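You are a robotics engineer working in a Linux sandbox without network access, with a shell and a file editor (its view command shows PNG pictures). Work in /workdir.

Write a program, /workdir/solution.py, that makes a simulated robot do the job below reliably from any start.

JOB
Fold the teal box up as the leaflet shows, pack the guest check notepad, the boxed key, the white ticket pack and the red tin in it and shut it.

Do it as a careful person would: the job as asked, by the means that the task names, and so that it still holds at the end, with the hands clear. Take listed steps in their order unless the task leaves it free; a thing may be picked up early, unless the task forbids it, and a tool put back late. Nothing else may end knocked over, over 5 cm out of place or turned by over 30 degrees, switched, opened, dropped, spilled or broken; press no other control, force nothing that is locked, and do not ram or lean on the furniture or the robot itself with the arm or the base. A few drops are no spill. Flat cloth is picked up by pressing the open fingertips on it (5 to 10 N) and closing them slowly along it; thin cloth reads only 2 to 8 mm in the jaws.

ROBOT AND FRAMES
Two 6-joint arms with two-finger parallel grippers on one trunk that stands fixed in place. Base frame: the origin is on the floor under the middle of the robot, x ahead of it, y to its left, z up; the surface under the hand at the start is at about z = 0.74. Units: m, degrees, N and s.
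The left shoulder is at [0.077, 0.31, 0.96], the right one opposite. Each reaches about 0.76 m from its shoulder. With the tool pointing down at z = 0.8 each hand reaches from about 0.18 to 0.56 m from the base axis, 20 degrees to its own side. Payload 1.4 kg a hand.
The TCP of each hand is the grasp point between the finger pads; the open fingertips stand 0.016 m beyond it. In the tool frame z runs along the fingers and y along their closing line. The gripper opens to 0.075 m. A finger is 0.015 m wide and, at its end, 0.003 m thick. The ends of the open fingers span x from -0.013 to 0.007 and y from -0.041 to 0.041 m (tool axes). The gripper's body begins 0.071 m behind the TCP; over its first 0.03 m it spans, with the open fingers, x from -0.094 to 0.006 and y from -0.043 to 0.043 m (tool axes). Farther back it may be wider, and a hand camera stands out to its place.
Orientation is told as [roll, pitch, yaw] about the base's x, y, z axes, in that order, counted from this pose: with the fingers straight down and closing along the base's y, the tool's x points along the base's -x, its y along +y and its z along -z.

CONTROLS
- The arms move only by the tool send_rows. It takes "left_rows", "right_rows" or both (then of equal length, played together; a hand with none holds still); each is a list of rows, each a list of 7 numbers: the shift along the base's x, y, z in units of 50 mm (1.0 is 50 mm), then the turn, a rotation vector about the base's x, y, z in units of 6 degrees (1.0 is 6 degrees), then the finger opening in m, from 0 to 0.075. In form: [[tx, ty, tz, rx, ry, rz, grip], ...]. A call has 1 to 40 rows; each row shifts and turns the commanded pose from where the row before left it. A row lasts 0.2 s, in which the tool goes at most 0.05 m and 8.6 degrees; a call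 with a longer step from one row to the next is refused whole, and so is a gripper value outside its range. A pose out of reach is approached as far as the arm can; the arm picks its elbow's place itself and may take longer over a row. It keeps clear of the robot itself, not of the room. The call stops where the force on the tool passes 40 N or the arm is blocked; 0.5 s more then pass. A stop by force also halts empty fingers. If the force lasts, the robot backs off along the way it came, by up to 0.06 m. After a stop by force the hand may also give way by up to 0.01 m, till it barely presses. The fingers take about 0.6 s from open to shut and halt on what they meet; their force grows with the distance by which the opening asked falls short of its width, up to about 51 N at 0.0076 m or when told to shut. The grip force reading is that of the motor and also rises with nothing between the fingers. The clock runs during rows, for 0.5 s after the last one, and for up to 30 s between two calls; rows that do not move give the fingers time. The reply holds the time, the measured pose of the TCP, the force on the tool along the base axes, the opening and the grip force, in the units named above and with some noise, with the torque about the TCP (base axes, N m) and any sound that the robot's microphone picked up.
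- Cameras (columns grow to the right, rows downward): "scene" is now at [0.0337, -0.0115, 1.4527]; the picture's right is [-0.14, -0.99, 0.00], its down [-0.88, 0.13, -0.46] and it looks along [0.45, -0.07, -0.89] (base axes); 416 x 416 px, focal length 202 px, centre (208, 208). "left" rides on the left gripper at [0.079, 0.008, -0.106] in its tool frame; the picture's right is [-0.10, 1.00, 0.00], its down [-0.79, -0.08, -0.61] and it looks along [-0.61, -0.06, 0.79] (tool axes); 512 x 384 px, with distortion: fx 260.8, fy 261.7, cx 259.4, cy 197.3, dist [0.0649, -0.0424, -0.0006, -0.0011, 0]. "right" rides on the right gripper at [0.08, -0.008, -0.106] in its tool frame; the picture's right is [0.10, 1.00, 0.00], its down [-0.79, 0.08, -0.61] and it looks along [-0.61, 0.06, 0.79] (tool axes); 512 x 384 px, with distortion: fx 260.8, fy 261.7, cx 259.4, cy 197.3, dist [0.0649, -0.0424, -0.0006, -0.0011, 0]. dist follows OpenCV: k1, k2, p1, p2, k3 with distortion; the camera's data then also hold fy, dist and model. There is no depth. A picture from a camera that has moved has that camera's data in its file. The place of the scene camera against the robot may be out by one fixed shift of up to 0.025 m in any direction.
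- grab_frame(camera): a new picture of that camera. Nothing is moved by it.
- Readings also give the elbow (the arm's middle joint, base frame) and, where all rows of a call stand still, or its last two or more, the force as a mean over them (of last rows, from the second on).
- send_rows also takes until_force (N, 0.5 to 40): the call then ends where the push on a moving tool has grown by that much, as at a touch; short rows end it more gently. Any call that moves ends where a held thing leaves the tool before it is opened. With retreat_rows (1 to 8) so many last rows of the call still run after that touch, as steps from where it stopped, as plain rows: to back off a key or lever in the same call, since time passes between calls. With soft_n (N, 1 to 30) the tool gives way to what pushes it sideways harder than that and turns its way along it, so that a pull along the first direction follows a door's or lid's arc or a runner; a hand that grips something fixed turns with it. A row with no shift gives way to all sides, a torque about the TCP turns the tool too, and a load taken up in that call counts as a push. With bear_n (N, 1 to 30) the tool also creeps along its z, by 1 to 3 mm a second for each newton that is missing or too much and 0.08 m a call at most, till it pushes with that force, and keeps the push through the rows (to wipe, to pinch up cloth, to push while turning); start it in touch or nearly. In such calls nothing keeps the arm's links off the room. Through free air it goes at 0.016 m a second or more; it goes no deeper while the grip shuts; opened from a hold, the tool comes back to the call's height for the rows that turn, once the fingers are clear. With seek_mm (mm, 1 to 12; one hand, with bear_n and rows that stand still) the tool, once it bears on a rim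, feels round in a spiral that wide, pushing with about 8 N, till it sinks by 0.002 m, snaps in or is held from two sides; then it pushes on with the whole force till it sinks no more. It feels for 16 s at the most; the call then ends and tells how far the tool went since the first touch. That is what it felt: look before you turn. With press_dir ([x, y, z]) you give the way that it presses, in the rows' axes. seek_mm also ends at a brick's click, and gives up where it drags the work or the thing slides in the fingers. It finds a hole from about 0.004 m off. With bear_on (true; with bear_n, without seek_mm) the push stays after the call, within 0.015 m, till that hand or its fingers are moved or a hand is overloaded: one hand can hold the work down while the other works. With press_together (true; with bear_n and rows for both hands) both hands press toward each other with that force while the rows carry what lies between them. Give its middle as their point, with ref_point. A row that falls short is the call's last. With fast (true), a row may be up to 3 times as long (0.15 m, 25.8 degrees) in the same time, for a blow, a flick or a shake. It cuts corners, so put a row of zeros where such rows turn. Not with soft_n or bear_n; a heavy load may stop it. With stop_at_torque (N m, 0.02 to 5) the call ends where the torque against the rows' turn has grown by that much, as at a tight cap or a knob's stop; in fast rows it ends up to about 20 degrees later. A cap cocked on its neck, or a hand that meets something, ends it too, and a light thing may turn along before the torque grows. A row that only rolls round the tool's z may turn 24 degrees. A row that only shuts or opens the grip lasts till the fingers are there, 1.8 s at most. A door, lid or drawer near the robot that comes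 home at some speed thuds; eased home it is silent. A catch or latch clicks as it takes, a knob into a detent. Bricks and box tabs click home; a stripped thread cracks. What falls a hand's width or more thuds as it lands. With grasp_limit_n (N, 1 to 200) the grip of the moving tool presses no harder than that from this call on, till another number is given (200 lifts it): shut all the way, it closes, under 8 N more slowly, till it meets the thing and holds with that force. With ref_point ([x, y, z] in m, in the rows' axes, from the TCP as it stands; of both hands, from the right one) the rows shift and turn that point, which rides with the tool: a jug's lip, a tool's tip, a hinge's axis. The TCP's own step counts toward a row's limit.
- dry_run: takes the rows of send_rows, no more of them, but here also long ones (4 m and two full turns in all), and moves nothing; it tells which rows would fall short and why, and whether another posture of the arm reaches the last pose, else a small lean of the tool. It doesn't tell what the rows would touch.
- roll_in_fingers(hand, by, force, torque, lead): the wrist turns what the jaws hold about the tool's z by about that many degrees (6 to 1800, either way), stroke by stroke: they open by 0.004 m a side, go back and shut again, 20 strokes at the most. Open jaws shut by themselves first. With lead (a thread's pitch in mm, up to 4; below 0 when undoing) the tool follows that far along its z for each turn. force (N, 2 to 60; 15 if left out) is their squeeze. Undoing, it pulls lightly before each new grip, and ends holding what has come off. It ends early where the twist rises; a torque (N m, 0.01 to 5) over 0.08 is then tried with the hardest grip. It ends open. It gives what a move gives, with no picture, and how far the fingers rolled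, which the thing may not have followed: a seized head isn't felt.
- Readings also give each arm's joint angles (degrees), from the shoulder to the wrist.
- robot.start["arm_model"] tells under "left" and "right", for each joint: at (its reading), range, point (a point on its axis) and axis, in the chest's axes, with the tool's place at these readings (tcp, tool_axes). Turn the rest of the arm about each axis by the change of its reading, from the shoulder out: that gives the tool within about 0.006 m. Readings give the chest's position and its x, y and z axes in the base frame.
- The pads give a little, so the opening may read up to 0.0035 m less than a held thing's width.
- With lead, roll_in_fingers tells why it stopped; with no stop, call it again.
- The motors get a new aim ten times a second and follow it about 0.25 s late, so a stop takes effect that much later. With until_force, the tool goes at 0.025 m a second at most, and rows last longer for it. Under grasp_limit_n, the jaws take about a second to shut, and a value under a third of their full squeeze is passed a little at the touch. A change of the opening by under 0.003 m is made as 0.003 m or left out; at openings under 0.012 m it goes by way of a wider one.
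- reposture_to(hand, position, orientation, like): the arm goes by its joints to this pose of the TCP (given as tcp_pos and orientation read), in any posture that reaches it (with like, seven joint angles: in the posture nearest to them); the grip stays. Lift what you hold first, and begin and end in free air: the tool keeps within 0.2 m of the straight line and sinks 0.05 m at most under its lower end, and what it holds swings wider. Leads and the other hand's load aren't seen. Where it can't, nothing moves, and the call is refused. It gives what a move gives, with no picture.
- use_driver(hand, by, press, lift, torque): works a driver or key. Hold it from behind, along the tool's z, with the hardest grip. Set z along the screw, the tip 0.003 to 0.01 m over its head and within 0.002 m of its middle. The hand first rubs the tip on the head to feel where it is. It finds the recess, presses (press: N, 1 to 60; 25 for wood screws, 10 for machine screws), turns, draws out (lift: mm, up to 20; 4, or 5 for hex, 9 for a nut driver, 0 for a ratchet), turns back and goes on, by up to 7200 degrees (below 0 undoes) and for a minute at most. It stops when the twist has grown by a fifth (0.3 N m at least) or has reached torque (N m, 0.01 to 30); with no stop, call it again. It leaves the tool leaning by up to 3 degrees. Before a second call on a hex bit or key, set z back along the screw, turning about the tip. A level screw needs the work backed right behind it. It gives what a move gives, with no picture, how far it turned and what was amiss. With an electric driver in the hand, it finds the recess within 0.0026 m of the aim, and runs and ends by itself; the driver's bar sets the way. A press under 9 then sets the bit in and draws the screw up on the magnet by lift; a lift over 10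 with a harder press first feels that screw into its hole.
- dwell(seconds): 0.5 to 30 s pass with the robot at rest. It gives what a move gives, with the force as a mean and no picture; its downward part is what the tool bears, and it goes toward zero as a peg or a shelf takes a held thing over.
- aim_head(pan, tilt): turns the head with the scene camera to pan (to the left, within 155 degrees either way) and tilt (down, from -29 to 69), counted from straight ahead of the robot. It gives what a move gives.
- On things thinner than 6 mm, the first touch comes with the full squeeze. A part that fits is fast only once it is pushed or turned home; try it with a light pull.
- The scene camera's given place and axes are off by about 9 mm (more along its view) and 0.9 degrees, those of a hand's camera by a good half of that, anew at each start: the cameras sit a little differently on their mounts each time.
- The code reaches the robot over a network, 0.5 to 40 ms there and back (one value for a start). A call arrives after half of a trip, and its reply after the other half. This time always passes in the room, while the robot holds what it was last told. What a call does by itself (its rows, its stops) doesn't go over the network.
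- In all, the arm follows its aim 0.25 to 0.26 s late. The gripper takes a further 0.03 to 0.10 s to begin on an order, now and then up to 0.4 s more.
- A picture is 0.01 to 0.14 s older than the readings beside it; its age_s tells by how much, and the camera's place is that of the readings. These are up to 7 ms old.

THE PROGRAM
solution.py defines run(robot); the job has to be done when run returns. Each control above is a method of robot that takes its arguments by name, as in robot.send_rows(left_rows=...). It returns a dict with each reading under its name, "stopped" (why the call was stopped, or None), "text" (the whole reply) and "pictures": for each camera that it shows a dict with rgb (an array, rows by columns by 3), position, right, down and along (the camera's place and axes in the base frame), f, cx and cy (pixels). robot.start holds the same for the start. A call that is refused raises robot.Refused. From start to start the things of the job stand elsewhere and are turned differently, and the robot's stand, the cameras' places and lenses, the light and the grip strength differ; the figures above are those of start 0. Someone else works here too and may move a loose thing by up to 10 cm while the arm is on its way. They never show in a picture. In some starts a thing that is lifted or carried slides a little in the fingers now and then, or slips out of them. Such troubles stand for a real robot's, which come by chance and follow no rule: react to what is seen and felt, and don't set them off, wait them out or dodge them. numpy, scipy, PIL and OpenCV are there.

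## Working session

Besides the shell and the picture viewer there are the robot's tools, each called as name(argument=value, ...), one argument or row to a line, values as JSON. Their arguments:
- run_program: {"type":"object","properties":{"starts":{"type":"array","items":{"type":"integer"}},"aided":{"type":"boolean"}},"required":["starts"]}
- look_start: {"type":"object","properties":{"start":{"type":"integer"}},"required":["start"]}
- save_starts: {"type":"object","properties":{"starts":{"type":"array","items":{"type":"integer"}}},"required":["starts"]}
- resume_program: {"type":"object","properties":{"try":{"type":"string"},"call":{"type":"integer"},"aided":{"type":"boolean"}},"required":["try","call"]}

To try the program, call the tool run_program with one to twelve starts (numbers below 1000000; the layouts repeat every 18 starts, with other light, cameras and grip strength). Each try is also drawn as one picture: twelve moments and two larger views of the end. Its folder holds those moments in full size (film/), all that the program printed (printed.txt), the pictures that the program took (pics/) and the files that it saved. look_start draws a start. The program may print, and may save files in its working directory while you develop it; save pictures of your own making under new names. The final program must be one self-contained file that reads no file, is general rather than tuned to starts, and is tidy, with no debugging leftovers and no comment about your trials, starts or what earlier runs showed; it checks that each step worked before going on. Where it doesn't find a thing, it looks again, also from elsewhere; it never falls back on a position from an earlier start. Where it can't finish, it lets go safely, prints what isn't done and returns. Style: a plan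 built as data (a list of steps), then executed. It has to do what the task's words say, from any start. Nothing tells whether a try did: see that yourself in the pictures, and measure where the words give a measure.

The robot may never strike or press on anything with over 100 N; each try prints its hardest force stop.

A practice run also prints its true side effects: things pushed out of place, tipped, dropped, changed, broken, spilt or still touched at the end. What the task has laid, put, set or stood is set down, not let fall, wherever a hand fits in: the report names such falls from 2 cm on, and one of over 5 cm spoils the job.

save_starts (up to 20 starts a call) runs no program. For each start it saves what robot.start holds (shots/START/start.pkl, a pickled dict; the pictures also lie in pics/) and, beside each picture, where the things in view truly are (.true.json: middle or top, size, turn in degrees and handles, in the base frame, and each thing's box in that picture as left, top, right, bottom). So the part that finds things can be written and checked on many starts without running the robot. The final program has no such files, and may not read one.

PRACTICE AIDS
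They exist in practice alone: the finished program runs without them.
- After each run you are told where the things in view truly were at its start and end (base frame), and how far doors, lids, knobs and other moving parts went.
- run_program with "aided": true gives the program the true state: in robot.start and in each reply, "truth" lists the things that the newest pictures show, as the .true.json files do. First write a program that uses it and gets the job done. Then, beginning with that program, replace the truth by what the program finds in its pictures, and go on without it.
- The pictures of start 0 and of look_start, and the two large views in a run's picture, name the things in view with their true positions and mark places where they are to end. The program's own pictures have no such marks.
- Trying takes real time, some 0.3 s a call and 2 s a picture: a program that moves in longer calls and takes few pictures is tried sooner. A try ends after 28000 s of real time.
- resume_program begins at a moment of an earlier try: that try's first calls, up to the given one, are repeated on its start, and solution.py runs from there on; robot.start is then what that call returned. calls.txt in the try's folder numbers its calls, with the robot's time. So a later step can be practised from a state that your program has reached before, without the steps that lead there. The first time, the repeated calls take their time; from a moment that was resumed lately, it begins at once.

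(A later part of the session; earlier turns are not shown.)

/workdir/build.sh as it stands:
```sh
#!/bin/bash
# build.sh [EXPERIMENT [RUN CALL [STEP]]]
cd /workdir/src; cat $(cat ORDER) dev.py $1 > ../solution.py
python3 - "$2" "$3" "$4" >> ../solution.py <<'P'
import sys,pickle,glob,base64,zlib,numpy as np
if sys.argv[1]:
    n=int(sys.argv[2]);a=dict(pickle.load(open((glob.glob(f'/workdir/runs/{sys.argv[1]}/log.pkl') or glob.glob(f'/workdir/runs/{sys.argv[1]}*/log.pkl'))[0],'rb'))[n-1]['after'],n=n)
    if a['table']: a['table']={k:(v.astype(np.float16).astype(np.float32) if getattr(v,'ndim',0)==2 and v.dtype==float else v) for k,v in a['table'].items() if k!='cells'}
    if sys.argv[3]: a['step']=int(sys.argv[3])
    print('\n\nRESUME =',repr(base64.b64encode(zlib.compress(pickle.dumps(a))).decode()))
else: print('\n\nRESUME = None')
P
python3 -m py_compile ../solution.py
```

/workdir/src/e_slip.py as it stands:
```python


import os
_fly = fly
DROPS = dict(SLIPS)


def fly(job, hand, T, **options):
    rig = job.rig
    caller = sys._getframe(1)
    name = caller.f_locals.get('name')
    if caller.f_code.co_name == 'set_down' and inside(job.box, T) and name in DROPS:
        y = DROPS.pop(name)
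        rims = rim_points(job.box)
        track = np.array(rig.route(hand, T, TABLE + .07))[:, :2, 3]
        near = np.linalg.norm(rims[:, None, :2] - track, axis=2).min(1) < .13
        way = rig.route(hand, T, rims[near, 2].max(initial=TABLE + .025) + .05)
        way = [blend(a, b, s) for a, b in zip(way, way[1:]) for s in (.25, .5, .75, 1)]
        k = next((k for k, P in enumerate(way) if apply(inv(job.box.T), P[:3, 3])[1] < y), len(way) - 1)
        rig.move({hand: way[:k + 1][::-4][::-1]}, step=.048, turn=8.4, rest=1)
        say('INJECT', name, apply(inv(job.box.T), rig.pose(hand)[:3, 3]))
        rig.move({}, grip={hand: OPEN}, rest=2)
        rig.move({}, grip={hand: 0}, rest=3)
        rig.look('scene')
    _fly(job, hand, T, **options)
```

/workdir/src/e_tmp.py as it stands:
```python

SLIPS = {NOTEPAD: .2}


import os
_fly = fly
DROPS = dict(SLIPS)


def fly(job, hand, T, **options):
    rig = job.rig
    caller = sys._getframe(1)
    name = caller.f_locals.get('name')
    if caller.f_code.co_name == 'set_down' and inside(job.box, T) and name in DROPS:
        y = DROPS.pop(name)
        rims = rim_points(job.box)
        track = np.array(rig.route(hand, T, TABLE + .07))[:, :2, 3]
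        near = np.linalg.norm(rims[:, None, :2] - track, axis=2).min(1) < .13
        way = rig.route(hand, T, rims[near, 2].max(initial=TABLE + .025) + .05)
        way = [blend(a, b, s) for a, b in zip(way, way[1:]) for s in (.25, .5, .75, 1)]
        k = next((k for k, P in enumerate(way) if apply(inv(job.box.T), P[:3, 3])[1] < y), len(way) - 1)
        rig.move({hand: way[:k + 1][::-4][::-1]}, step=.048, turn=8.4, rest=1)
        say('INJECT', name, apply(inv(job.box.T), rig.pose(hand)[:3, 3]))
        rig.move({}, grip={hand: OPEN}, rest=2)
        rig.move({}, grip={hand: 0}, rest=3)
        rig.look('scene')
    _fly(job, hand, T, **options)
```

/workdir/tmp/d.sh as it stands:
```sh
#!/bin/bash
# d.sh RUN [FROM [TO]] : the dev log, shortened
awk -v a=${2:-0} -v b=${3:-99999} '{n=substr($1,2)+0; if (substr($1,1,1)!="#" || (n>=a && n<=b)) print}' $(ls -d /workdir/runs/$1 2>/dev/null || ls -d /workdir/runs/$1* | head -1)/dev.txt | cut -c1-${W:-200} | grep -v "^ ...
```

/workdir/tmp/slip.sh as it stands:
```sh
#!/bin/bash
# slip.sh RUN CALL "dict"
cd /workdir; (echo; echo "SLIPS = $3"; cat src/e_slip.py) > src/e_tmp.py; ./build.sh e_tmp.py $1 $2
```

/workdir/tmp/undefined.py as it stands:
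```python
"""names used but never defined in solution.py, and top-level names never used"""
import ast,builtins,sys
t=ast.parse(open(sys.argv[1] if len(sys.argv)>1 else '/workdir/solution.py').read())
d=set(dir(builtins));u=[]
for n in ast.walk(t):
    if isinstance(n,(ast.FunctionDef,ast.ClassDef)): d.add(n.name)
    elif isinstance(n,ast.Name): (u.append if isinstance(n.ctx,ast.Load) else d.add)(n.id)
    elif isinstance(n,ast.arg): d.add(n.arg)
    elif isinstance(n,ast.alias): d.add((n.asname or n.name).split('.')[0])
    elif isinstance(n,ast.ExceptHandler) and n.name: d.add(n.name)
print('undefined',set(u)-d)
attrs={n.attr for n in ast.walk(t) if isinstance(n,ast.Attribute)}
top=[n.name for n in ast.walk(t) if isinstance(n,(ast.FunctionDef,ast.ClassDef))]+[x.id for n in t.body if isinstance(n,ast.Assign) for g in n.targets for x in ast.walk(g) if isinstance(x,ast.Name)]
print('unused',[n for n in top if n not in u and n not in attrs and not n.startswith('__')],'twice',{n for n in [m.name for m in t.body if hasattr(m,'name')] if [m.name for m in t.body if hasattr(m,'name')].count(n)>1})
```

View /workdir/tmp/a.png

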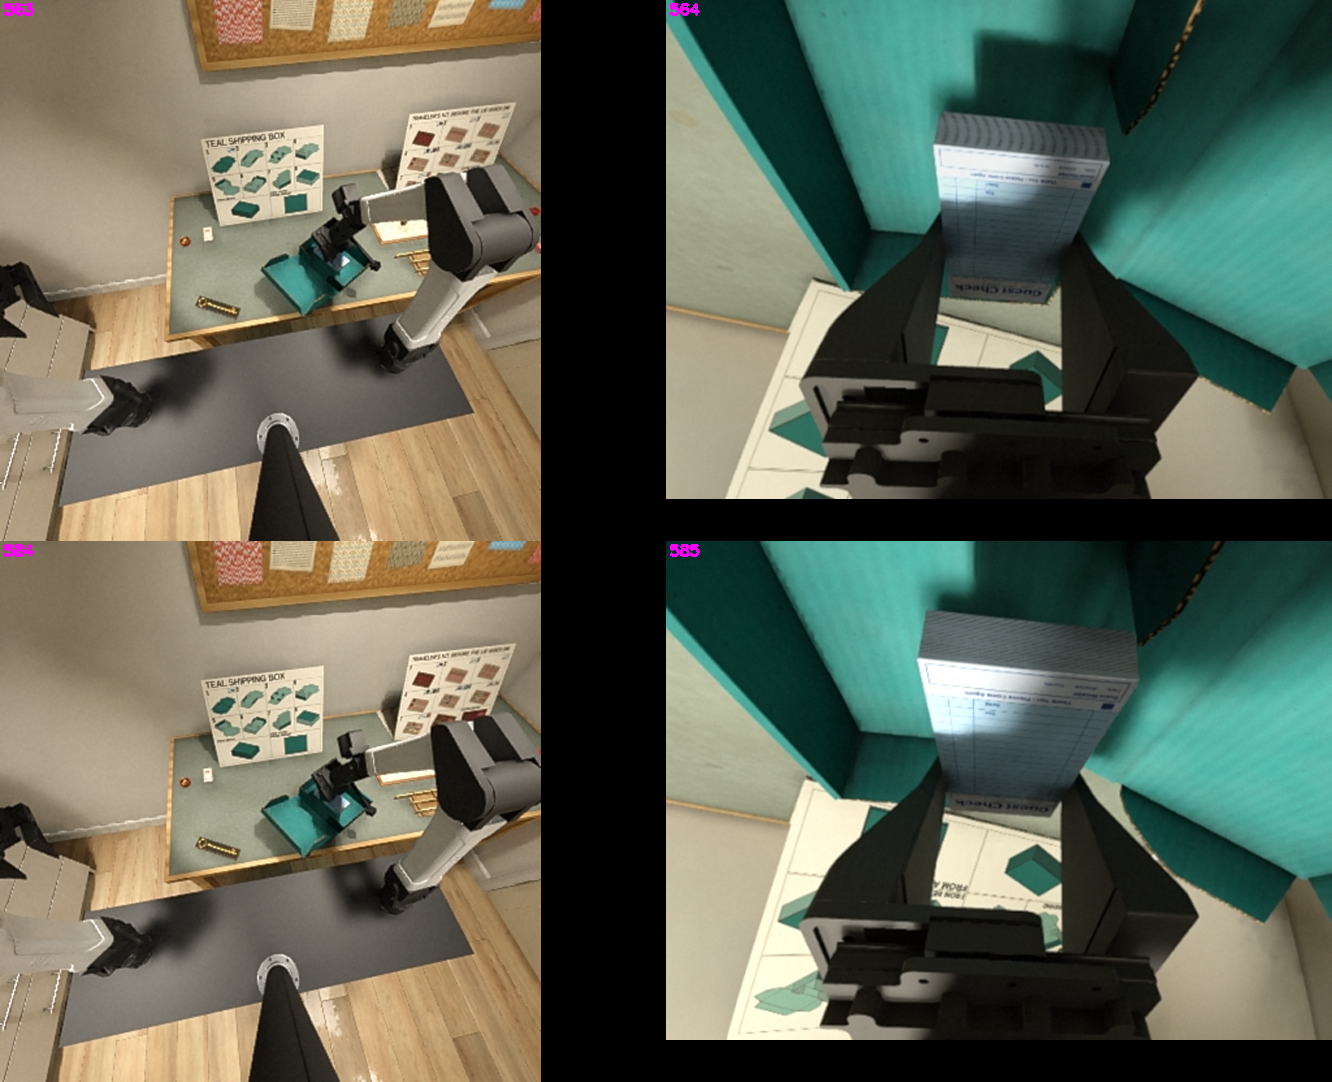

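```bash
cd /workdir && tmp/slip.sh 089_start1019 592 "{NOTEPAD: .17, KEY: .06, TICKETS: .13, TIN: .1}"
```

```text
(no output)
```

resume_program(
  try="089_start1019",
  call=592,
  aided=true,
)

```text
start 1019: the program ran to its end; ended at 1204 s after 136 calls; force stops 0; side effects: none; picture: runs/091_start1019/film.png
truly, at the start (base frame, m): teal box middle [0.461, -0.283, 0.741], turned 1.0 degrees; guest check notepad middle [0.45, 0.146, 0.748], turned 33.0 degrees; boxed key middle [0.331, 0.182, 0.748], turned -72.0 degrees; white ticket pack middle [0.654, 0.215, 0.748], turned 34.0 degrees; red tin middle [0.549, 0.235, 0.748], turned -85.0 degrees; teal box left lid wing middle [0.339, -0.08, 0.741], turned to 0.0 degrees (shut 90.0, open 0.0); teal box left back ear middle [0.331, -0.183, 0.741], turned to 0.0 degrees (shut 90.0, open 0.0); teal box left side middle [0.333, -0.285, 0.741], turned to 0.0 degrees (shut 90.0, open 0.0); teal box lid middle [0.458, -0.082, 0.741], turned to 0.0 degrees (shut 90.0, open 0.0); teal box back wall middle [0.46, -0.181, 0.741], turned to -0.0 degrees (shut 90.0, open 0.0); teal box lid flap middle [0.456, 0.012, 0.741], turned to -0.0 degrees (shut 90.0, open 0.0); teal box left front ear middle [0.335, -0.386, 0.741], turned to -0.0 degrees (shut 90.0, open 0.0); teal box right lid wing middle [0.577, -0.076, 0.741], turned to 0.0 degrees (shut 90.0, open 0.0); teal box right back ear middle [0.588, -0.179, 0.741], turned to 0.0 degrees (shut 90.0, open 0.0); teal box front wall middle [0.463, -0.385, 0.741], turned to -0.0 degrees (shut 90.0, open 0.0)
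truly, at the end (base frame, m): teal box middle [0.42, -0.357, 0.765], turned 10.0 degrees; guest check notepad middle [0.366, -0.139, 0.752], turned -177.0 degrees; teal box inside top [0.419, -0.355, 0.765], turned 10.0 degrees; boxed key middle [0.331, 0.182, 0.748], turned -72.0 degrees; white ticket pack middle [0.654, 0.215, 0.748], turned 34.0 degrees; red tin middle [0.549, 0.235, 0.748], turned -85.0 degrees; teal box left side middle [0.318, -0.366, 0.791], turned to 89.1 degrees (shut 90.0, open 0.0); teal box wall top middle [0.428, -0.407, 0.84], turned to 86.4 degrees (shut 90.0, open 0.0); teal box front wall middle [0.43, -0.418, 0.815], turned to 89.5 degrees (shut 90.0, open 0.0); teal box inner wall middle [0.429, -0.413, 0.814], turned to 92.9 degrees (shut 90.0, open 0.0); teal box left back ear middle [0.335, -0.292, 0.768], turned to 88.7 degrees (shut 90.0, open 0.0); short divider middle [0.366, -0.625, 0.755], turned -90.0 degrees; short divider middle [0.4, -0.625, 0.755], turned -90.0 degrees; divider rest middle [0.4, -0.625, 0.746], turned -90.0 degrees; long divider middle [0.434, -0.625, 0.755], turned -90.0 degrees; teal box back wall middle [0.403, -0.26, 0.741], turned to 18.5 degrees (shut 90.0, open 0.0)
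truly, parts that move: teal box left lid wing turns from 90 (shut) to 0 (open) degrees: 0 at the start, 0 to 158.5 on the way, 93.9 at the end; teal box left back ear turns from 90 (shut) to 0 (open) degrees: 0 at the start, -6.2 to 152.8 on the way, 88.7 at the end; teal box left side turns from 90 (shut) to 0 (open) degrees: 0 at the start, 0 to 141 on the way, 89.1 at the end; teal box lid turns from 90 (shut) to 0 (open) degrees: 0 at the start, -2.5 to 1.2 on the way, -0 at the end; teal box back wall turns from 90 (shut) to 0 (open) degrees: -0 at the start, -1.9 to 73.3 on the way, 18.5 at the end; teal box lid flap turns from 90 (shut) to 0 (open) degrees: -0 at the start, -0.1 to 105.2 on the way, 13.8 at the end; teal box left front ear turns from 90 (shut) to 0 (open) degrees: -0 at the start, -6.3 to 153.1 on the way, 89.6 at the end; teal box right lid wing turns from 90 (shut) to 0 (open) degrees: 0 at the start, 0 to 157.7 on the way, 94 at the end
621 Trying again: the box does not look as it should.
625 Trying again: the box does not look as it should.
724 Trying again: the guest check notepad did not get into the box.
728 STOPPED in step 13 the box does not look as it should
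```

```bash
cd /workdir && W=190 tmp/d.sh 091_start1019 592 900 | cut -c1-170 | head -70
```

```text
#592 STEP 13 pack the guest check notepad t=1009
#594   see (0.416,-0.360,11) shares [0.62]  err [-4  0  1] back:27>23/0 flap:61>61/0 side+:89>92/0 wing+:92>94/0 front ear+:90>89/0 back ear+:91>90/0
#595   spot guest check notepad scene (0.523,0.117,122) 1.52 true (0.520,0.114,123) z 0.740
#595  carry guest check notepad left 10 cost 2.0 room 99 merit 34.4 (0.523,0.117,122) -> (0.415,0.040,120)
#597   spot guest check notepad left (0.517,0.112,122) 1.55 true (0.520,0.114,123) z 0.740
#607   spot guest check notepad left (0.411,0.038,120) 1.51 true (0.414,0.039,120) z 0.740
#607  carry guest check notepad right 0 cost 0.0 room 99 merit 12.0 (0.411,0.038,120) -> (0.409,-0.328,-169)
#610   spot guest check notepad right (0.412,0.038,120) 1.60 true (0.414,0.039,120) z 0.740
#615 INJECT guest check notepad [0.02  0.164 0.187]
#621   see right (0.413,-0.310,11) shares [0.15]  err [ 3 43  1] front ear+:90>90/0
#621   see right (0.413,-0.310,11) shares [0.14]  err [ 2 43  1] front ear+:90>90/0
#621   see right (0.413,-0.309,11) shares [0.2]  err [ 3 44  1] front ear+:90>90/0
#621 FAILED the box does not look as it should
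#625   see (0.431,-0.350,23) shares [0.33]  err [13  1 13] front ear+:90>90/0
#625   see (0.431,-0.350,23) shares [0.33]  err [13  1 13] front ear+:90>90/0
#625   see (0.433,-0.347,24) shares [0.4]  err [15  3 14] front ear+:90>16/0
#625 FAILED the box does not look as it should
#626   see (0.430,-0.350,22) shares [0.33]  err [13  1 12] front ear+:90>90/0
#626   see (0.430,-0.350,22) shares [0.33]  err [13  1 12] front ear+:90>90/0
#626   see (0.408,-0.367,10) shares [0.48]  err [-13 -12   0] front ear+:90>90/0
#627   see (0.430,-0.350,22) shares [0.5, 0.32] [44, 42] err [13  1 12] lid:105>1/-0 front ear+:90>90/0
#627   see (0.430,-0.350,22) shares [0.5, 0.32] [44, 42] err [13  1 12] lid:105>1/-0 front ear+:90>90/0
#627   see (0.407,-0.368,10) shares [0.47]  err [-13 -13   0] lid:105>105/-0 front ear+:90>90/0
#628   spot guest check notepad scene (0.406,-0.196,164) 1.25 (0.376,-0.437,112) 0.01 true (0.404,-0.192,164) z 0.742
#628  carry guest check notepad right 20 cost 4.0 room 99 merit 35.0 (0.406,-0.196,164) -> (0.390,-0.085,-90)
#630   spot guest check notepad right (0.403,-0.194,164) 0.95 (0.385,-0.422,130) 0.53 true (0.404,-0.192,164) z 0.742
#640   spot guest check notepad right (0.386,-0.081,90) 1.09 (0.415,-0.372,-8) 0.25 true (0.392,-0.090,-90) z 0.744
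#640  carry guest check notepad right 0 cost 0.0 room 99 merit 39.0 (0.386,-0.081,90) -> (0.365,-0.135,90)
#642   spot guest check notepad right (0.387,-0.087,90) 1.04 (0.415,-0.372,-8) 0.25 true (0.392,-0.090,-90) z 0.744
#652   spot guest check notepad right (0.362,-0.135,90) 0.87 (0.436,-0.315,0) 0.25 true (0.366,-0.140,-90) z 0.743
#652  carry guest check notepad right 0 cost 0.0 room 99 merit 39.0 (0.362,-0.135,90) -> (0.365,-0.135,90)
#654   spot guest check notepad right (0.362,-0.134,90) 0.85 (0.331,-0.405,16) 0.25 true (0.366,-0.140,-90) z 0.743
#664   spot guest check notepad right (0.363,-0.140,94) 0.86 (0.421,-0.315,0) 0.25 true (0.367,-0.142,-85) z 0.743
#664  carry guest check notepad right 0 cost 0.0 room 99 merit 39.0 (0.363,-0.140,94) -> (0.365,-0.135,90)
#666   spot guest check notepad right (0.363,-0.140,96) 0.86 (0.373,-0.326,22) 0.25 true (0.367,-0.142,-85) z 0.743
#676   spot guest check notepad right (0.363,-0.135,92) 0.88 (0.320,-0.386,142) 0.25 true (0.368,-0.139,-88) z 0.743
#676  carry guest check notepad right 0 cost 0.0 room 99 merit 39.0 (0.363,-0.135,92) -> (0.415,-0.085,90)
#678   spot guest check notepad right (0.363,-0.134,92) 0.85 (0.373,-0.414,16) 0.25 true (0.368,-0.139,-88) z 0.743
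#688   spot guest check notepad right (0.412,-0.087,92) 1.09 (0.311,-0.336,-8) 0.25 true (0.417,-0.091,-88) z 0.743
#688  carry guest check notepad right 0 cost 0.0 room 99 merit 39.0 (0.412,-0.087,92) -> (0.415,-0.085,90)
#690   spot guest check notepad right (0.414,-0.087,92) 1.08 (0.317,-0.369,10) 0.25 true (0.417,-0.091,-88) z 0.743
#700   spot guest check notepad right (0.412,-0.085,90) 1.08 (0.314,-0.353,154) 0.25 true (0.417,-0.088,-90) z 0.742
#700  carry guest check notepad right 0 cost 0.0 room 99 merit 39.0 (0.412,-0.085,90) -> (0.365,-0.135,90)
#702   spot guest check notepad right (0.412,-0.085,90) 1.11 (0.310,-0.327,16) 0.25 true (0.417,-0.088,-90) z 0.742
#712   spot guest check notepad right (0.363,-0.134,90) 0.87 (0.439,-0.390,160) 0.25 true (0.366,-0.137,-89) z 0.744
#712  carry guest check notepad right 0 cost 0.0 room 99 merit 39.0 (0.363,-0.134,90) -> (0.365,-0.135,90)
#714   spot guest check notepad right (0.362,-0.132,90) 0.88 (0.319,-0.378,-8) 0.25 true (0.366,-0.137,-89) z 0.744
#724   spot guest check notepad right (0.362,-0.135,94) 0.87 (0.460,-0.315,16) 0.25 true (0.366,-0.139,-87) z 0.744
#724 FAILED the guest check notepad did not get into the box
#728   see (0.437,-0.352,25) shares [0.5, 0.28] [41, 31] err [18  2 15] back:27>28/18 lid:105>2/-0 flap:61>61/14 front ear+:90>90/0
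#728   see (0.437,-0.352,25) shares [0.5, 0.28] [41, 31] err [18  2 15] back:27>28/18 lid:105>2/-0 flap:61>61/14 front ear+:90>90/0
#728   see (0.439,-0.358,25) shares [0.4]  err [19 -4 15] back:27>28/18 lid:105>96/-0 flap:61>61/14 front ear+:90>90/0
#728 FAILED the box does not look as it should
#728 STOPPED the box does not look as it should
#728 END t=1204 None
```

```bash
cd /workdir && ./build.sh "" && python3 tmp/undefined.py
```

```text
undefined set()
unused ['run', 'run'] twice {'run'}
```

run_program(
  starts=[1027,1028,1029,1030,1031,1032,1033,1034,1035,1036,1037,1038],
)

```text
start 1027: the program ran to its end; ended at 1319 s after 738 calls; force stops 0; side effects: none; picture: runs/092_start1027/film.png
truly, at the start (base frame, m): teal box middle [0.343, -0.285, 0.741], turned 16.0 degrees; guest check notepad middle [0.361, 0.087, 0.749], turned -176.0 degrees; teal box inside top [0.342, -0.284, 0.742], turned 16.0 degrees; boxed key middle [0.237, 0.056, 0.75], turned -81.0 degrees; white ticket pack middle [0.497, 0.046, 0.748], turned 26.0 degrees; red tin middle [0.491, -0.046, 0.748], turned -142.0 degrees; teal box back wall middle [0.314, -0.187, 0.741], turned to -0.0 degrees (shut 90.0, open 0.0); teal box lid flap middle [0.26, -0.001, 0.741], turned to -0.0 degrees (shut 90.0, open 0.0); teal box right back ear middle [0.437, -0.152, 0.741], turned to 0.0 degrees (shut 90.0, open 0.0); teal box lid middle [0.287, -0.092, 0.741], turned to -0.0 degrees (shut 90.0, open 0.0); teal box right side middle [0.466, -0.249, 0.741], turned to 0.0 degrees (shut 90.0, open 0.0); teal box left back ear middle [0.191, -0.223, 0.741], turned to 0.0 degrees (shut 90.0, open 0.0); teal box right lid wing middle [0.4, -0.055, 0.741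], turned to 0.0 degrees (shut 90.0, open 0.0); teal box left side middle [0.219, -0.321, 0.741], turned to -0.0 degrees (shut 90.0, open 0.0); teal box front wall middle [0.371, -0.383, 0.741], turned to -0.0 degrees (shut 90.0, open 0.0); teal box left lid wing middle [0.171, -0.122, 0.741], turned to 0.0 degrees (shut 90.0, open 0.0)
truly, at the end (base frame, m): white ticket pack middle [0.398, -0.375, 0.766], turned -70.0 degrees; teal box left lid wing middle [0.299, -0.385, 0.774], turned to 94.7 degrees (shut 90.0, open 0.0); teal box left side middle [0.294, -0.388, 0.769], turned to 89.3 degrees (shut 90.0, open 0.0); teal box wall top middle [0.414, -0.422, 0.796], turned to 88.1 degrees (shut 90.0, open 0.0); teal box lid middle [0.388, -0.349, 0.795], turned to 92.1 degrees (shut 90.0, open 0.0); teal box lid flap middle [0.412, -0.416, 0.771], turned to 87.9 degrees (shut 90.0, open 0.0); teal box inner wall middle [0.413, -0.419, 0.769], turned to 91.2 degrees (shut 90.0, open 0.0); teal box front wall middle [0.415, -0.424, 0.769], turned to 89.5 degrees (shut 90.0, open 0.0); teal box back wall middle [0.364, -0.283, 0.769], turned to 88.4 degrees (shut 90.0, open 0.0); teal box right side middle [0.485, -0.319, 0.769], turned to 89.3 degrees (shut 90.0, open 0.0); short divider middle [0.266, -0.725, 0.755], turned -90.0 degrees; short divider middle [0.3, -0.725, 0.755], turned -90.0 degrees; long divider middle [0.334, -0.725, 0.755], turned -90.0 degrees; divider rest middle [0.3, -0.725, 0.746], turned -90.0 degrees; keepsake box lid middle [0.47, -0.708, 0.756], turned -90.0 degrees
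truly, parts that move: teal box back wall turns from 90 (shut) to 0 (open) degrees: -0 at the start, -0.6 to 90.4 on the way, 88.4 at the end; teal box lid flap turns from 90 (shut) to 0 (open) degrees: -0 at the start, -0 to 117.3 on the way, 87.9 at the end; teal box right back ear turns from 90 (shut) to 0 (open) degrees: 0 at the start, -11.9 to 152.3 on the way, 90 at the end; teal box lid turns from 90 (shut) to 0 (open) degrees: -0 at the start, -1.5 to 92.1 on the way, 92.1 at the end; teal box right side turns from 90 (shut) to 0 (open) degrees: 0 at the start, 0 to 143.7 on the way, 89.3 at the end; teal box left back ear turns from 90 (shut) to 0 (open) degrees: 0 at the start, -9.7 to 152.4 on the way, 88.6 at the end; teal box right lid wing turns from 90 (shut) to 0 (open) degrees: 0 at the start, 0 to 158.6 on the way, 94.4 at the end; teal box left side turns from 90 (shut) to 0 (open) degrees: -0 at the start, -0 to 142.6 on the way, 89.3 at the end
done 738

start 1028: the program ran to its end; ended at 1391 s after 719 calls; force stops 0; side effects: none; picture: runs/092_start1028/film.png
truly, at the start (base frame, m): teal box middle [0.429, -0.271, 0.741], turned 21.0 degrees; guest check notepad middle [0.491, 0.124, 0.748], turned 7.0 degrees; teal box inside top [0.428, -0.27, 0.742], turned 21.0 degrees; boxed key middle [0.373, 0.098, 0.749], turned 131.0 degrees; white ticket pack middle [0.574, 0.023, 0.748], turned 139.0 degrees; red tin middle [0.671, 0.031, 0.748], turned -118.0 degrees; teal box left lid wing middle [0.246, -0.121, 0.741], turned to -0.0 degrees (shut 90.0, open 0.0); teal box lid middle [0.358, -0.083, 0.741], turned to -0.0 degrees (shut 90.0, open 0.0); teal box back wall middle [0.393, -0.175, 0.741],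 turned to -0.0 degrees (shut 90.0, open 0.0); teal box left back ear middle [0.273, -0.221, 0.741], turned to 0.0 degrees (shut 90.0, open 0.0); teal box lid flap middle [0.325, 0.006, 0.741], turned to -0.0 degrees (shut 90.0, open 0.0); teal box right lid wing middle [0.468, -0.038, 0.741], turned to 0.0 degrees (shut 90.0, open 0.0); teal box left side middle [0.308, -0.316, 0.741], turned to -0.0 degrees (shut 90.0, open 0.0); teal box right back ear middle [0.513, -0.131, 0.741], turned to 0.0 degrees (shut 90.0, open 0.0); teal box right side middle [0.549, -0.226, 0.741], turned to 0.0 degrees (shut 90.0, open 0.0); teal box left front ear middle [0.344, -0.411, 0.741], turned to -0.0 degrees (shut 90.0, open 0.0)
truly, at the end (base frame, m): teal box middle [0.423, -0.36, 0.741], turned 11.0 degrees; guest check notepad middle [0.415, -0.324, 0.75], turned 101.0 degrees; teal box inside top [0.423, -0.359, 0.742], turned 11.0 degrees; boxed key middle [0.411, -0.381, 0.75], turned 10.0 degrees; white ticket pack middle [0.425, -0.382, 0.766], turned -79.0 degrees; red tin middle [0.413, -0.324, 0.766], turned 8.0 degrees; teal box left lid wing middle [0.328, -0.376, 0.772], turned to 92.4 degrees (shut 90.0, open 0.0); teal box left side middle [0.324, -0.379, 0.769], turned to 89.5 degrees (shut 90.0, open 0.0); teal box wall top middle [0.437, -0.431, 0.796], turned to 87.0 degrees (shut 90.0, open 0.0); teal box lid middle [0.422, -0.354, 0.794], turned to 94.0 degrees (shut 90.0, open 0.0); teal box left back ear middle [0.339, -0.303, 0.768], turned to 89.7 degrees (shut 90.0, open 0.0); teal box inner wall middle [0.437, -0.428, 0.769], turned to 92.2 degrees (shut 90.0, open 0.0); teal box front wall middle [0.438, -0.433, 0.769], turned to 89.5 degrees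 (shut 90.0, open 0.0); teal box lid flap middle [0.436, -0.425, 0.768], turned to 85.9 degrees (shut 90.0, open 0.0); teal box back wall middle [0.409, -0.286, 0.769], turned to 87.9 degrees (shut 90.0, open 0.0); short divider middle [0.366, -0.675, 0.755], turned -90.0 degrees
truly, parts that move: teal box left lid wing turns from 90 (shut) to 0 (open) degrees: -0 at the start, -0 to 155.7 on the way, 92.4 at the end; teal box lid turns from 90 (shut) to 0 (open) degrees: -0 at the start, -1.6 to 94 on the way, 94 at the end; teal box back wall turns from 90 (shut) to 0 (open) degrees: -0 at the start, -0.8 to 90.4 on the way, 87.9 at the end; teal box left back ear turns from 90 (shut) to 0 (open) degrees: 0 at the start, -11.8 to 153.3 on the way, 89.7 at the end; teal box lid flap turns from 90 (shut) to 0 (open) degrees: -0 at the start, -0.1 to 104.6 on the way, 85.9 at the end; teal box right lid wing turns from 90 (shut) to 0 (open) degrees: 0 at the start, 0 to 159.5 on the way, 95.3 at the end; teal box left side turns from 90 (shut) to 0 (open) degrees: -0 at the start, -0 to 144.6 on the way, 89.5 at the end; teal box right back ear turns from 90 (shut) to 0 (open) degrees: 0 at the start, -9.5 to 149.5 on the way, 89.6 at the end
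done 719

start 1029: the program ran to its end; ended at 1314 s after 747 calls; force stops 0; side effects: none; picture: runs/092_start1029/film.png
truly, at the start (base frame, m): teal box middle [0.401, -0.252, 0.741], turned 6.0 degrees; guest check notepad middle [0.553, 0.141, 0.748], turned -83.0 degrees; teal box inside top [0.401, -0.251, 0.742], turned 6.0 degrees; boxed key middle [0.367, 0.183, 0.748], turned -108.0 degrees; white ticket pack middle [0.571, 0.24, 0.748], turned 32.0 degrees; red tin middle [0.51, 0.055, 0.748], turned -13.0 degrees; teal box left lid wing middle [0.26, -0.062, 0.741], turned to 0.0 degrees (shut 90.0, open 0.0); teal box lid middle [0.379, -0.052, 0.741], turned to 0.0 degrees (shut 90.0, open 0.0); teal box left back ear middle [0.262, -0.165, 0.741], turned to 0.0 degrees (shut 90.0, open 0.0); teal box back wall middle [0.39, -0.15, 0.741], turned to -0.0 degrees (shut 90.0, open 0.0); teal box lid flap middle [0.369, 0.042, 0.741], turned to -0.0 degrees (shut 90.0, open 0.0); teal box left side middle [0.273, -0.266, 0.741], turned to 0.0 degrees (shut 90.0, open 0.0); teal box right lid wing middle [0.497, -0.036, 0.741], turned to 0.0 degrees (shut 90.0, open 0.0); teal box right back ear middle [0.517, -0.137, 0.741], turned to 0.0 degrees (shut 90.0, open 0.0); teal box right side middle [0.529, -0.238, 0.741], turned to 0.0 degrees (shut 90.0, open 0.0); teal box left front ear middle [0.284, -0.367, 0.741], turned to -0.0 degrees (shut 90.0, open 0.0)
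truly, at the end (base frame, m): red tin middle [0.358, -0.353, 0.766], turned -108.0 degrees; teal box left lid wing middle [0.265, -0.386, 0.775], turned to 96.1 degrees (shut 90.0, open 0.0); teal box wall top middle [0.362, -0.458, 0.796], turned to 87.0 degrees (shut 90.0, open 0.0); teal box left side middle [0.259, -0.388, 0.769], turned to 89.3 degrees (shut 90.0, open 0.0); teal box lid middle [0.36, -0.379, 0.796], turned to 91.9 degrees (shut 90.0, open 0.0); teal box lid flap middle [0.362, -0.451, 0.773], turned to 87.9 degrees (shut 90.0, open 0.0); teal box inner wall middle [0.362, -0.455, 0.769], turned to 92.2 degrees (shut 90.0, open 0.0); teal box front wall middle [0.362, -0.46, 0.769], turned to 89.5 degrees (shut 90.0, open 0.0); teal box back wall middle [0.358, -0.309, 0.769], turned to 87.8 degrees (shut 90.0, open 0.0); short divider middle [0.266, -0.625, 0.755], turned -90.0 degrees; short divider middle [0.3, -0.625, 0.755], turned -90.0 degrees; long divider middle [0.334, -0.625, 0.755], turned -90.0 degrees; divider rest middle [0.3, -0.625, 0.746], turned -90.0 degrees; teal box right side middle [0.461, -0.382, 0.769], turned to 89.3 degrees (shut 90.0, open 0.0); keepsake box lid middle [0.47, -0.608, 0.756], turned -90.0 degrees
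truly, parts that move: teal box left lid wing turns from 90 (shut) to 0 (open) degrees: 0 at the start, 0 to 161.8 on the way, 96.1 at the end; teal box lid turns from 90 (shut) to 0 (open) degrees: 0 at the start, -1.6 to 91.9 on the way, 91.9 at the end; teal box left back ear turns from 90 (shut) to 0 (open) degrees: 0 at the start, -15.4 to 152.2 on the way, 88.6 at the end; teal box back wall turns from 90 (shut) to 0 (open) degrees: -0 at the start, -0.6 to 90.4 on the way, 87.8 at the end; teal box lid flap turns from 90 (shut) to 0 (open) degrees: -0 at the start, -0.1 to 106.1 on the way, 87.9 at the end; teal box left side turns from 90 (shut) to 0 (open) degrees: 0 at the start, 0 to 145.2 on the way, 89.3 at the end; teal box right lid wing turns from 90 (shut) to 0 (open) degrees: 0 at the start, 0 to 160 on the way, 95.7 at the end; teal box right back ear turns from 90 (shut) to 0 (open) degrees: 0 at the start, -11.9 to 151.7 on the way, 88.4 at the end
done 747

start 1030: the program ran to its end; ended at 1179 s after 658 calls; force stops 0; side effects: none; picture: runs/092_start1030/film.png
truly, at the start (base frame, m): teal box middle [0.395, -0.255, 0.741], turned -18.0 degrees; guest check notepad middle [0.473, 0.194, 0.748], turned 6.0 degrees; teal box inside top [0.395, -0.254, 0.742], turned -18.0 degrees; boxed key middle [0.368, 0.236, 0.748], turned 102.0 degrees; white ticket pack middle [0.542, 0.299, 0.748], turned -84.0 degrees; red tin middle [0.565, 0.092, 0.748], turned -35.0 degrees; teal box left back ear middle [0.304, -0.119, 0.741], turned to 0.0 degrees (shut 90.0, open 0.0); teal box left lid wing middle [0.345, -0.024, 0.741], turned to 0.0 degrees (shut 90.0, open 0.0); teal box back wall middle [0.426, -0.158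, 0.741], turned to -0.0 degrees (shut 90.0, open 0.0); teal box left side middle [0.272, -0.215, 0.741], turned to 0.0 degrees (shut 90.0, open 0.0); teal box lid middle [0.457, -0.064, 0.741], turned to 0.0 degrees (shut 90.0, open 0.0); teal box lid flap middle [0.486, 0.026, 0.741], turned to -0.0 degrees (shut 90.0, open 0.0); teal box left front ear middle [0.241, -0.312, 0.741], turned to -0.0 degrees (shut 90.0, open 0.0); teal box right lid wing middle [0.571, -0.098, 0.741], turned to 0.0 degrees (shut 90.0, open 0.0); teal box right back ear middle [0.548, -0.198, 0.741], turned to 0.0 degrees (shut 90.0, open 0.0); teal box front wall middle [0.363, -0.352, 0.741], turned to -0.0 degrees (shut 90.0, open 0.0)
truly, at the end (base frame, m): red tin middle [0.416, -0.256, 0.766], turned -79.0 degrees; teal box left lid wing middle [0.347, -0.336, 0.774], turned to 93.9 degrees (shut 90.0, open 0.0); teal box left side middle [0.344, -0.34, 0.769], turned to 89.3 degrees (shut 90.0, open 0.0); short divider middle [0.316, -0.575, 0.755], turned -90.0 degrees; short divider middle [0.35, -0.575, 0.755], turned -90.0 degrees; divider rest middle [0.35, -0.575, 0.746], turned -90.0 degrees; long divider middle [0.384, -0.575, 0.755], turned -90.0 degrees; teal box wall top middle [0.468, -0.353, 0.796], turned to 88.1 degrees (shut 90.0, open 0.0); teal box lid middle [0.429, -0.285, 0.795], turned to 92.5 degrees (shut 90.0, open 0.0); teal box lid flap middle [0.464, -0.347, 0.771], turned to 87.4 degrees (shut 90.0, open 0.0); teal box inner wall middle [0.466, -0.35, 0.769], turned to 91.2 degrees (shut 90.0, open 0.0); teal box front wall middle [0.469, -0.355, 0.769], turned to 89.5 degrees (shut 90.0, open 0.0); teal box back wall middle [0.394, -0.224,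 0.769], turned to 87.9 degrees (shut 90.0, open 0.0); keepsake box lid middle [0.52, -0.558, 0.756], turned -90.0 degrees; teal box right back ear middle [0.458, -0.192, 0.768], turned to 89.6 degrees (shut 90.0, open 0.0); teal box right lid wing middle [0.514, -0.241, 0.774], turned to 95.3 degrees (shut 90.0, open 0.0)
truly, parts that move: teal box left back ear turns from 90 (shut) to 0 (open) degrees: 0 at the start, -13.7 to 152.7 on the way, 90 at the end; teal box left lid wing turns from 90 (shut) to 0 (open) degrees: 0 at the start, 0 to 158.3 on the way, 93.9 at the end; teal box back wall turns from 90 (shut) to 0 (open) degrees: -0 at the start, -0.5 to 90.4 on the way, 87.9 at the end; teal box left side turns from 90 (shut) to 0 (open) degrees: 0 at the start, 0 to 144.5 on the way, 89.3 at the end; teal box lid turns from 90 (shut) to 0 (open) degrees: 0 at the start, -1.4 to 92.5 on the way, 92.5 at the end; teal box lid flap turns from 90 (shut) to 0 (open) degrees: -0 at the start, -0.1 to 114.8 on the way, 87.4 at the end; teal box left front ear turns from 90 (shut) to 0 (open) degrees: -0 at the start, -13.7 to 152.3 on the way, 89.6 at the end; teal box right lid wing turns from 90 (shut) to 0 (open) degrees: 0 at the start, 0 to 160.2 on the way, 95.3 at the end
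done 658

start 1031: the program ran to its end; ended at 1378 s after 766 calls; force stops 0; side effects: none; picture: runs/092_start1031/film.png
truly, at the start (base frame, m): teal box middle [0.424, -0.185, 0.741], turned -167.0 degrees; guest check notepad middle [0.521, 0.139, 0.748], turned -79.0 degrees; teal box inside top [0.424, -0.186, 0.742], turned -167.0 degrees; boxed key middle [0.365, 0.148, 0.748], turned 172.0 degrees; white ticket pack middle [0.651, 0.155, 0.748], turned 156.0 degrees; red tin middle [0.628, 0.068, 0.748], turned -110.0 degrees; teal box right side middle [0.299, -0.214, 0.741], turned to 0.0 degrees (shut 90.0, open 0.0); teal box front wall middle [0.4, -0.085, 0.741], turned to -0.0 degrees (shut 90.0, open 0.0); teal box right front ear middle [0.276, -0.116, 0.741], turned to -0.0 degrees (shut 90.0, open 0.0); teal box wall top middle [0.393, -0.056, 0.741], turned to -0.0 degrees (shut 90.0, open 0.0); teal box back wall middle [0.447, -0.284, 0.741], turned to -0.0 degrees (shut 90.0, open 0.0); teal box right back ear middle [0.322, -0.313, 0.741], turned to 0.0 degrees (shut 90.0, open 0.0); teal box inner wall middle [0.387, -0.028, 0.741], turned to -0.0 degrees (shut 90.0, open 0.0); teal box left side middle [0.549, -0.155, 0.741], turned to 0.0 degrees (shut 90.0, open 0.0); teal box left front ear middle [0.525, -0.057, 0.741], turned to -0.0 degrees (shut 90.0, open 0.0); teal box left back ear middle [0.572, -0.254, 0.741], turned to 0.0 degrees (shut 90.0, open 0.0)
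truly, at the end (base frame, m): red tin middle [0.428, -0.301, 0.766], turned -75.0 degrees; teal box left side middle [0.345, -0.368, 0.769], turned to 89.5 degrees (shut 90.0, open 0.0); teal box left lid wing middle [0.35, -0.364, 0.772], turned to 95.5 degrees (shut 90.0, open 0.0); teal box wall top middle [0.465, -0.4, 0.796], turned to 87.3 degrees (shut 90.0, open 0.0); teal box lid middle [0.438, -0.327, 0.794], turned to 93.6 degrees (shut 90.0, open 0.0); short divider middle [0.366, -0.625, 0.755], turned -90.0 degrees; teal box inner wall middle [0.464, -0.397, 0.769], turned to 91.9 degrees (shut 90.0, open 0.0); teal box lid flap middle [0.463, -0.394, 0.768], turned to 86.3 degrees (shut 90.0, open 0.0); teal box front wall middle [0.466, -0.402, 0.769], turned to 89.5 degrees (shut 90.0, open 0.0); short divider middle [0.4, -0.625, 0.755], turned -90.0 degrees; teal box back wall middle [0.413, -0.261, 0.769], turned to 88.2 degrees (shut 90.0, open 0.0); divider rest middle [0.4, -0.625, 0.746], turned -90.0 degrees; long divider middle [0.434, -0.625, 0.755], turned -90.0 degrees; teal box right side middle [0.535, -0.296, 0.769], turned to 89.5 degrees (shut 90.0, open 0.0); keepsake box lid middle [0.569, -0.615, 0.756], turned -87.0 degrees
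truly, parts that move: teal box right side turns from 90 (shut) to 0 (open) degrees: 0 at the start, 0 to 150 on the way, 89.5 at the end; teal box front wall turns from 90 (shut) to 0 (open) degrees: -0 at the start, -0.2 to 90.5 on the way, 89.5 at the end; teal box right front ear turns from 90 (shut) to 0 (open) degrees: -0 at the start, -27.7 to 150.3 on the way, 89.6 at the end; teal box wall top turns from 90 (shut) to 0 (open) degrees: -0 at the start, -0.3 to 89.2 on the way, 87.3 at the end; teal box back wall turns from 90 (shut) to 0 (open) degrees: -0 at the start, -1.6 to 90.4 on the way, 88.2 at the end; teal box right back ear turns from 90 (shut) to 0 (open) degrees: 0 at the start, -27.7 to 141.4 on the way, 84.1 at the end; teal box inner wall turns from 90 (shut) to 0 (open) degrees: -0 at the start, -0 to 132.5 on the way, 91.9 at the end; teal box left side turns from 90 (shut) to 0 (open) degrees: 0 at the start, 0 to 145.3 on the way, 89.5 at the end
done 766

start 1032: the program ran to its end; ended at 1344 s after 758 calls; force stops 1, the hardest at 40 N; side effects: none; picture: runs/092_start1032/film.png
truly, at the start (base frame, m): teal box middle [0.387, -0.209, 0.741], turned -169.0 degrees; guest check notepad middle [0.501, 0.137, 0.748], turned 115.0 degrees; teal box inside top [0.388, -0.211, 0.742], turned -169.0 degrees; boxed key middle [0.341, 0.12, 0.748], turned -60.0 degrees; white ticket pack middle [0.621, 0.134, 0.748], turned 110.0 degrees; red tin middle [0.5, 0.003, 0.748], turned -44.0 degrees; teal box right front ear middle [0.242, -0.135, 0.741], turned to -0.0 degrees (shut 90.0, open 0.0); teal box right side middle [0.261, -0.235, 0.741], turned to 0.0 degrees (shut 90.0, open 0.0); teal box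 front wall middle [0.367, -0.109, 0.741], turned to -0.0 degrees (shut 90.0, open 0.0); teal box wall top middle [0.361, -0.08, 0.741], turned to -0.0 degrees (shut 90.0, open 0.0); teal box inner wall middle [0.355, -0.051, 0.741], turned to -0.0 degrees (shut 90.0, open 0.0); teal box right back ear middle [0.282, -0.334, 0.741], turned to 0.0 degrees (shut 90.0, open 0.0); teal box back wall middle [0.408, -0.31, 0.741], turned to -0.0 degrees (shut 90.0, open 0.0); teal box left front ear middle [0.493, -0.085, 0.741], turned to -0.0 degrees (shut 90.0, open 0.0); teal box left side middle [0.513, -0.184, 0.741], turned to 0.0 degrees (shut 90.0, open 0.0); teal box right lid wing middle [0.311, -0.433, 0.741], turned to 0.0 degrees (shut 90.0, open 0.0)
truly, at the end (base frame, m): white ticket pack middle [0.394, -0.424, 0.766], turned -71.0 degrees; teal box left lid wing middle [0.296, -0.432, 0.773], turned to 96.2 degrees (shut 90.0, open 0.0); teal box left side middle [0.29, -0.435, 0.769], turned to 89.3 degrees (shut 90.0, open 0.0); teal box lid middle [0.384, -0.397, 0.794], turned to 91.7 degrees (shut 90.0, open 0.0); teal box wall top middle [0.41, -0.469, 0.796], turned to 86.5 degrees (shut 90.0, open 0.0); teal box inner wall middle [0.409, -0.466, 0.769], turned to 92.7 degrees (shut 90.0, open 0.0); teal box back wall middle [0.36, -0.33, 0.769], turned to 89.5 degrees (shut 90.0, open 0.0); teal box front wall middle [0.41, -0.471, 0.769], turned to 89.5 degrees (shut 90.0, open 0.0); short divider middle [0.316, -0.675, 0.755], turned -90.0 degrees; teal box right side middle [0.481, -0.367, 0.769], turned to 89.3 degrees (shut 90.0, open 0.0); short divider middle [0.35, -0.675, 0.755], turned -90.0 degrees; divider rest middle [0.35, -0.675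, 0.746], turned -90.0 degrees; long divider middle [0.384, -0.675, 0.755], turned -90.0 degrees; keepsake box lid middle [0.52, -0.658, 0.756], turned -90.0 degrees
truly, parts that move: teal box right front ear turns from 90 (shut) to 0 (open) degrees: -0 at the start, -27.7 to 153.1 on the way, 89.6 at the end; teal box right side turns from 90 (shut) to 0 (open) degrees: 0 at the start, 0 to 150 on the way, 89.3 at the end; teal box front wall turns from 90 (shut) to 0 (open) degrees: -0 at the start, -0.8 to 90.5 on the way, 89.5 at the end; teal box wall top turns from 90 (shut) to 0 (open) degrees: -0 at the start, -1.6 to 88.9 on the way, 86.5 at the end; teal box inner wall turns from 90 (shut) to 0 (open) degrees: -0 at the start, -0 to 129.2 on the way, 92.7 at the end; teal box right back ear turns from 90 (shut) to 0 (open) degrees: 0 at the start, -27.7 to 151.6 on the way, 90 at the end; teal box back wall turns from 90 (shut) to 0 (open) degrees: -0 at the start, -2 to 90.4 on the way, 89.5 at the end; teal box left front ear turns from 90 (shut) to 0 (open) degrees: -0 at the start, -8.3 to 152 on the way, 89.6 at the end
done 758

start 1033: the program ran to its end; ended at 1618 s after 928 calls; force stops 3, the hardest at 40 N; side effects: none; picture: runs/092_start1033/film.png
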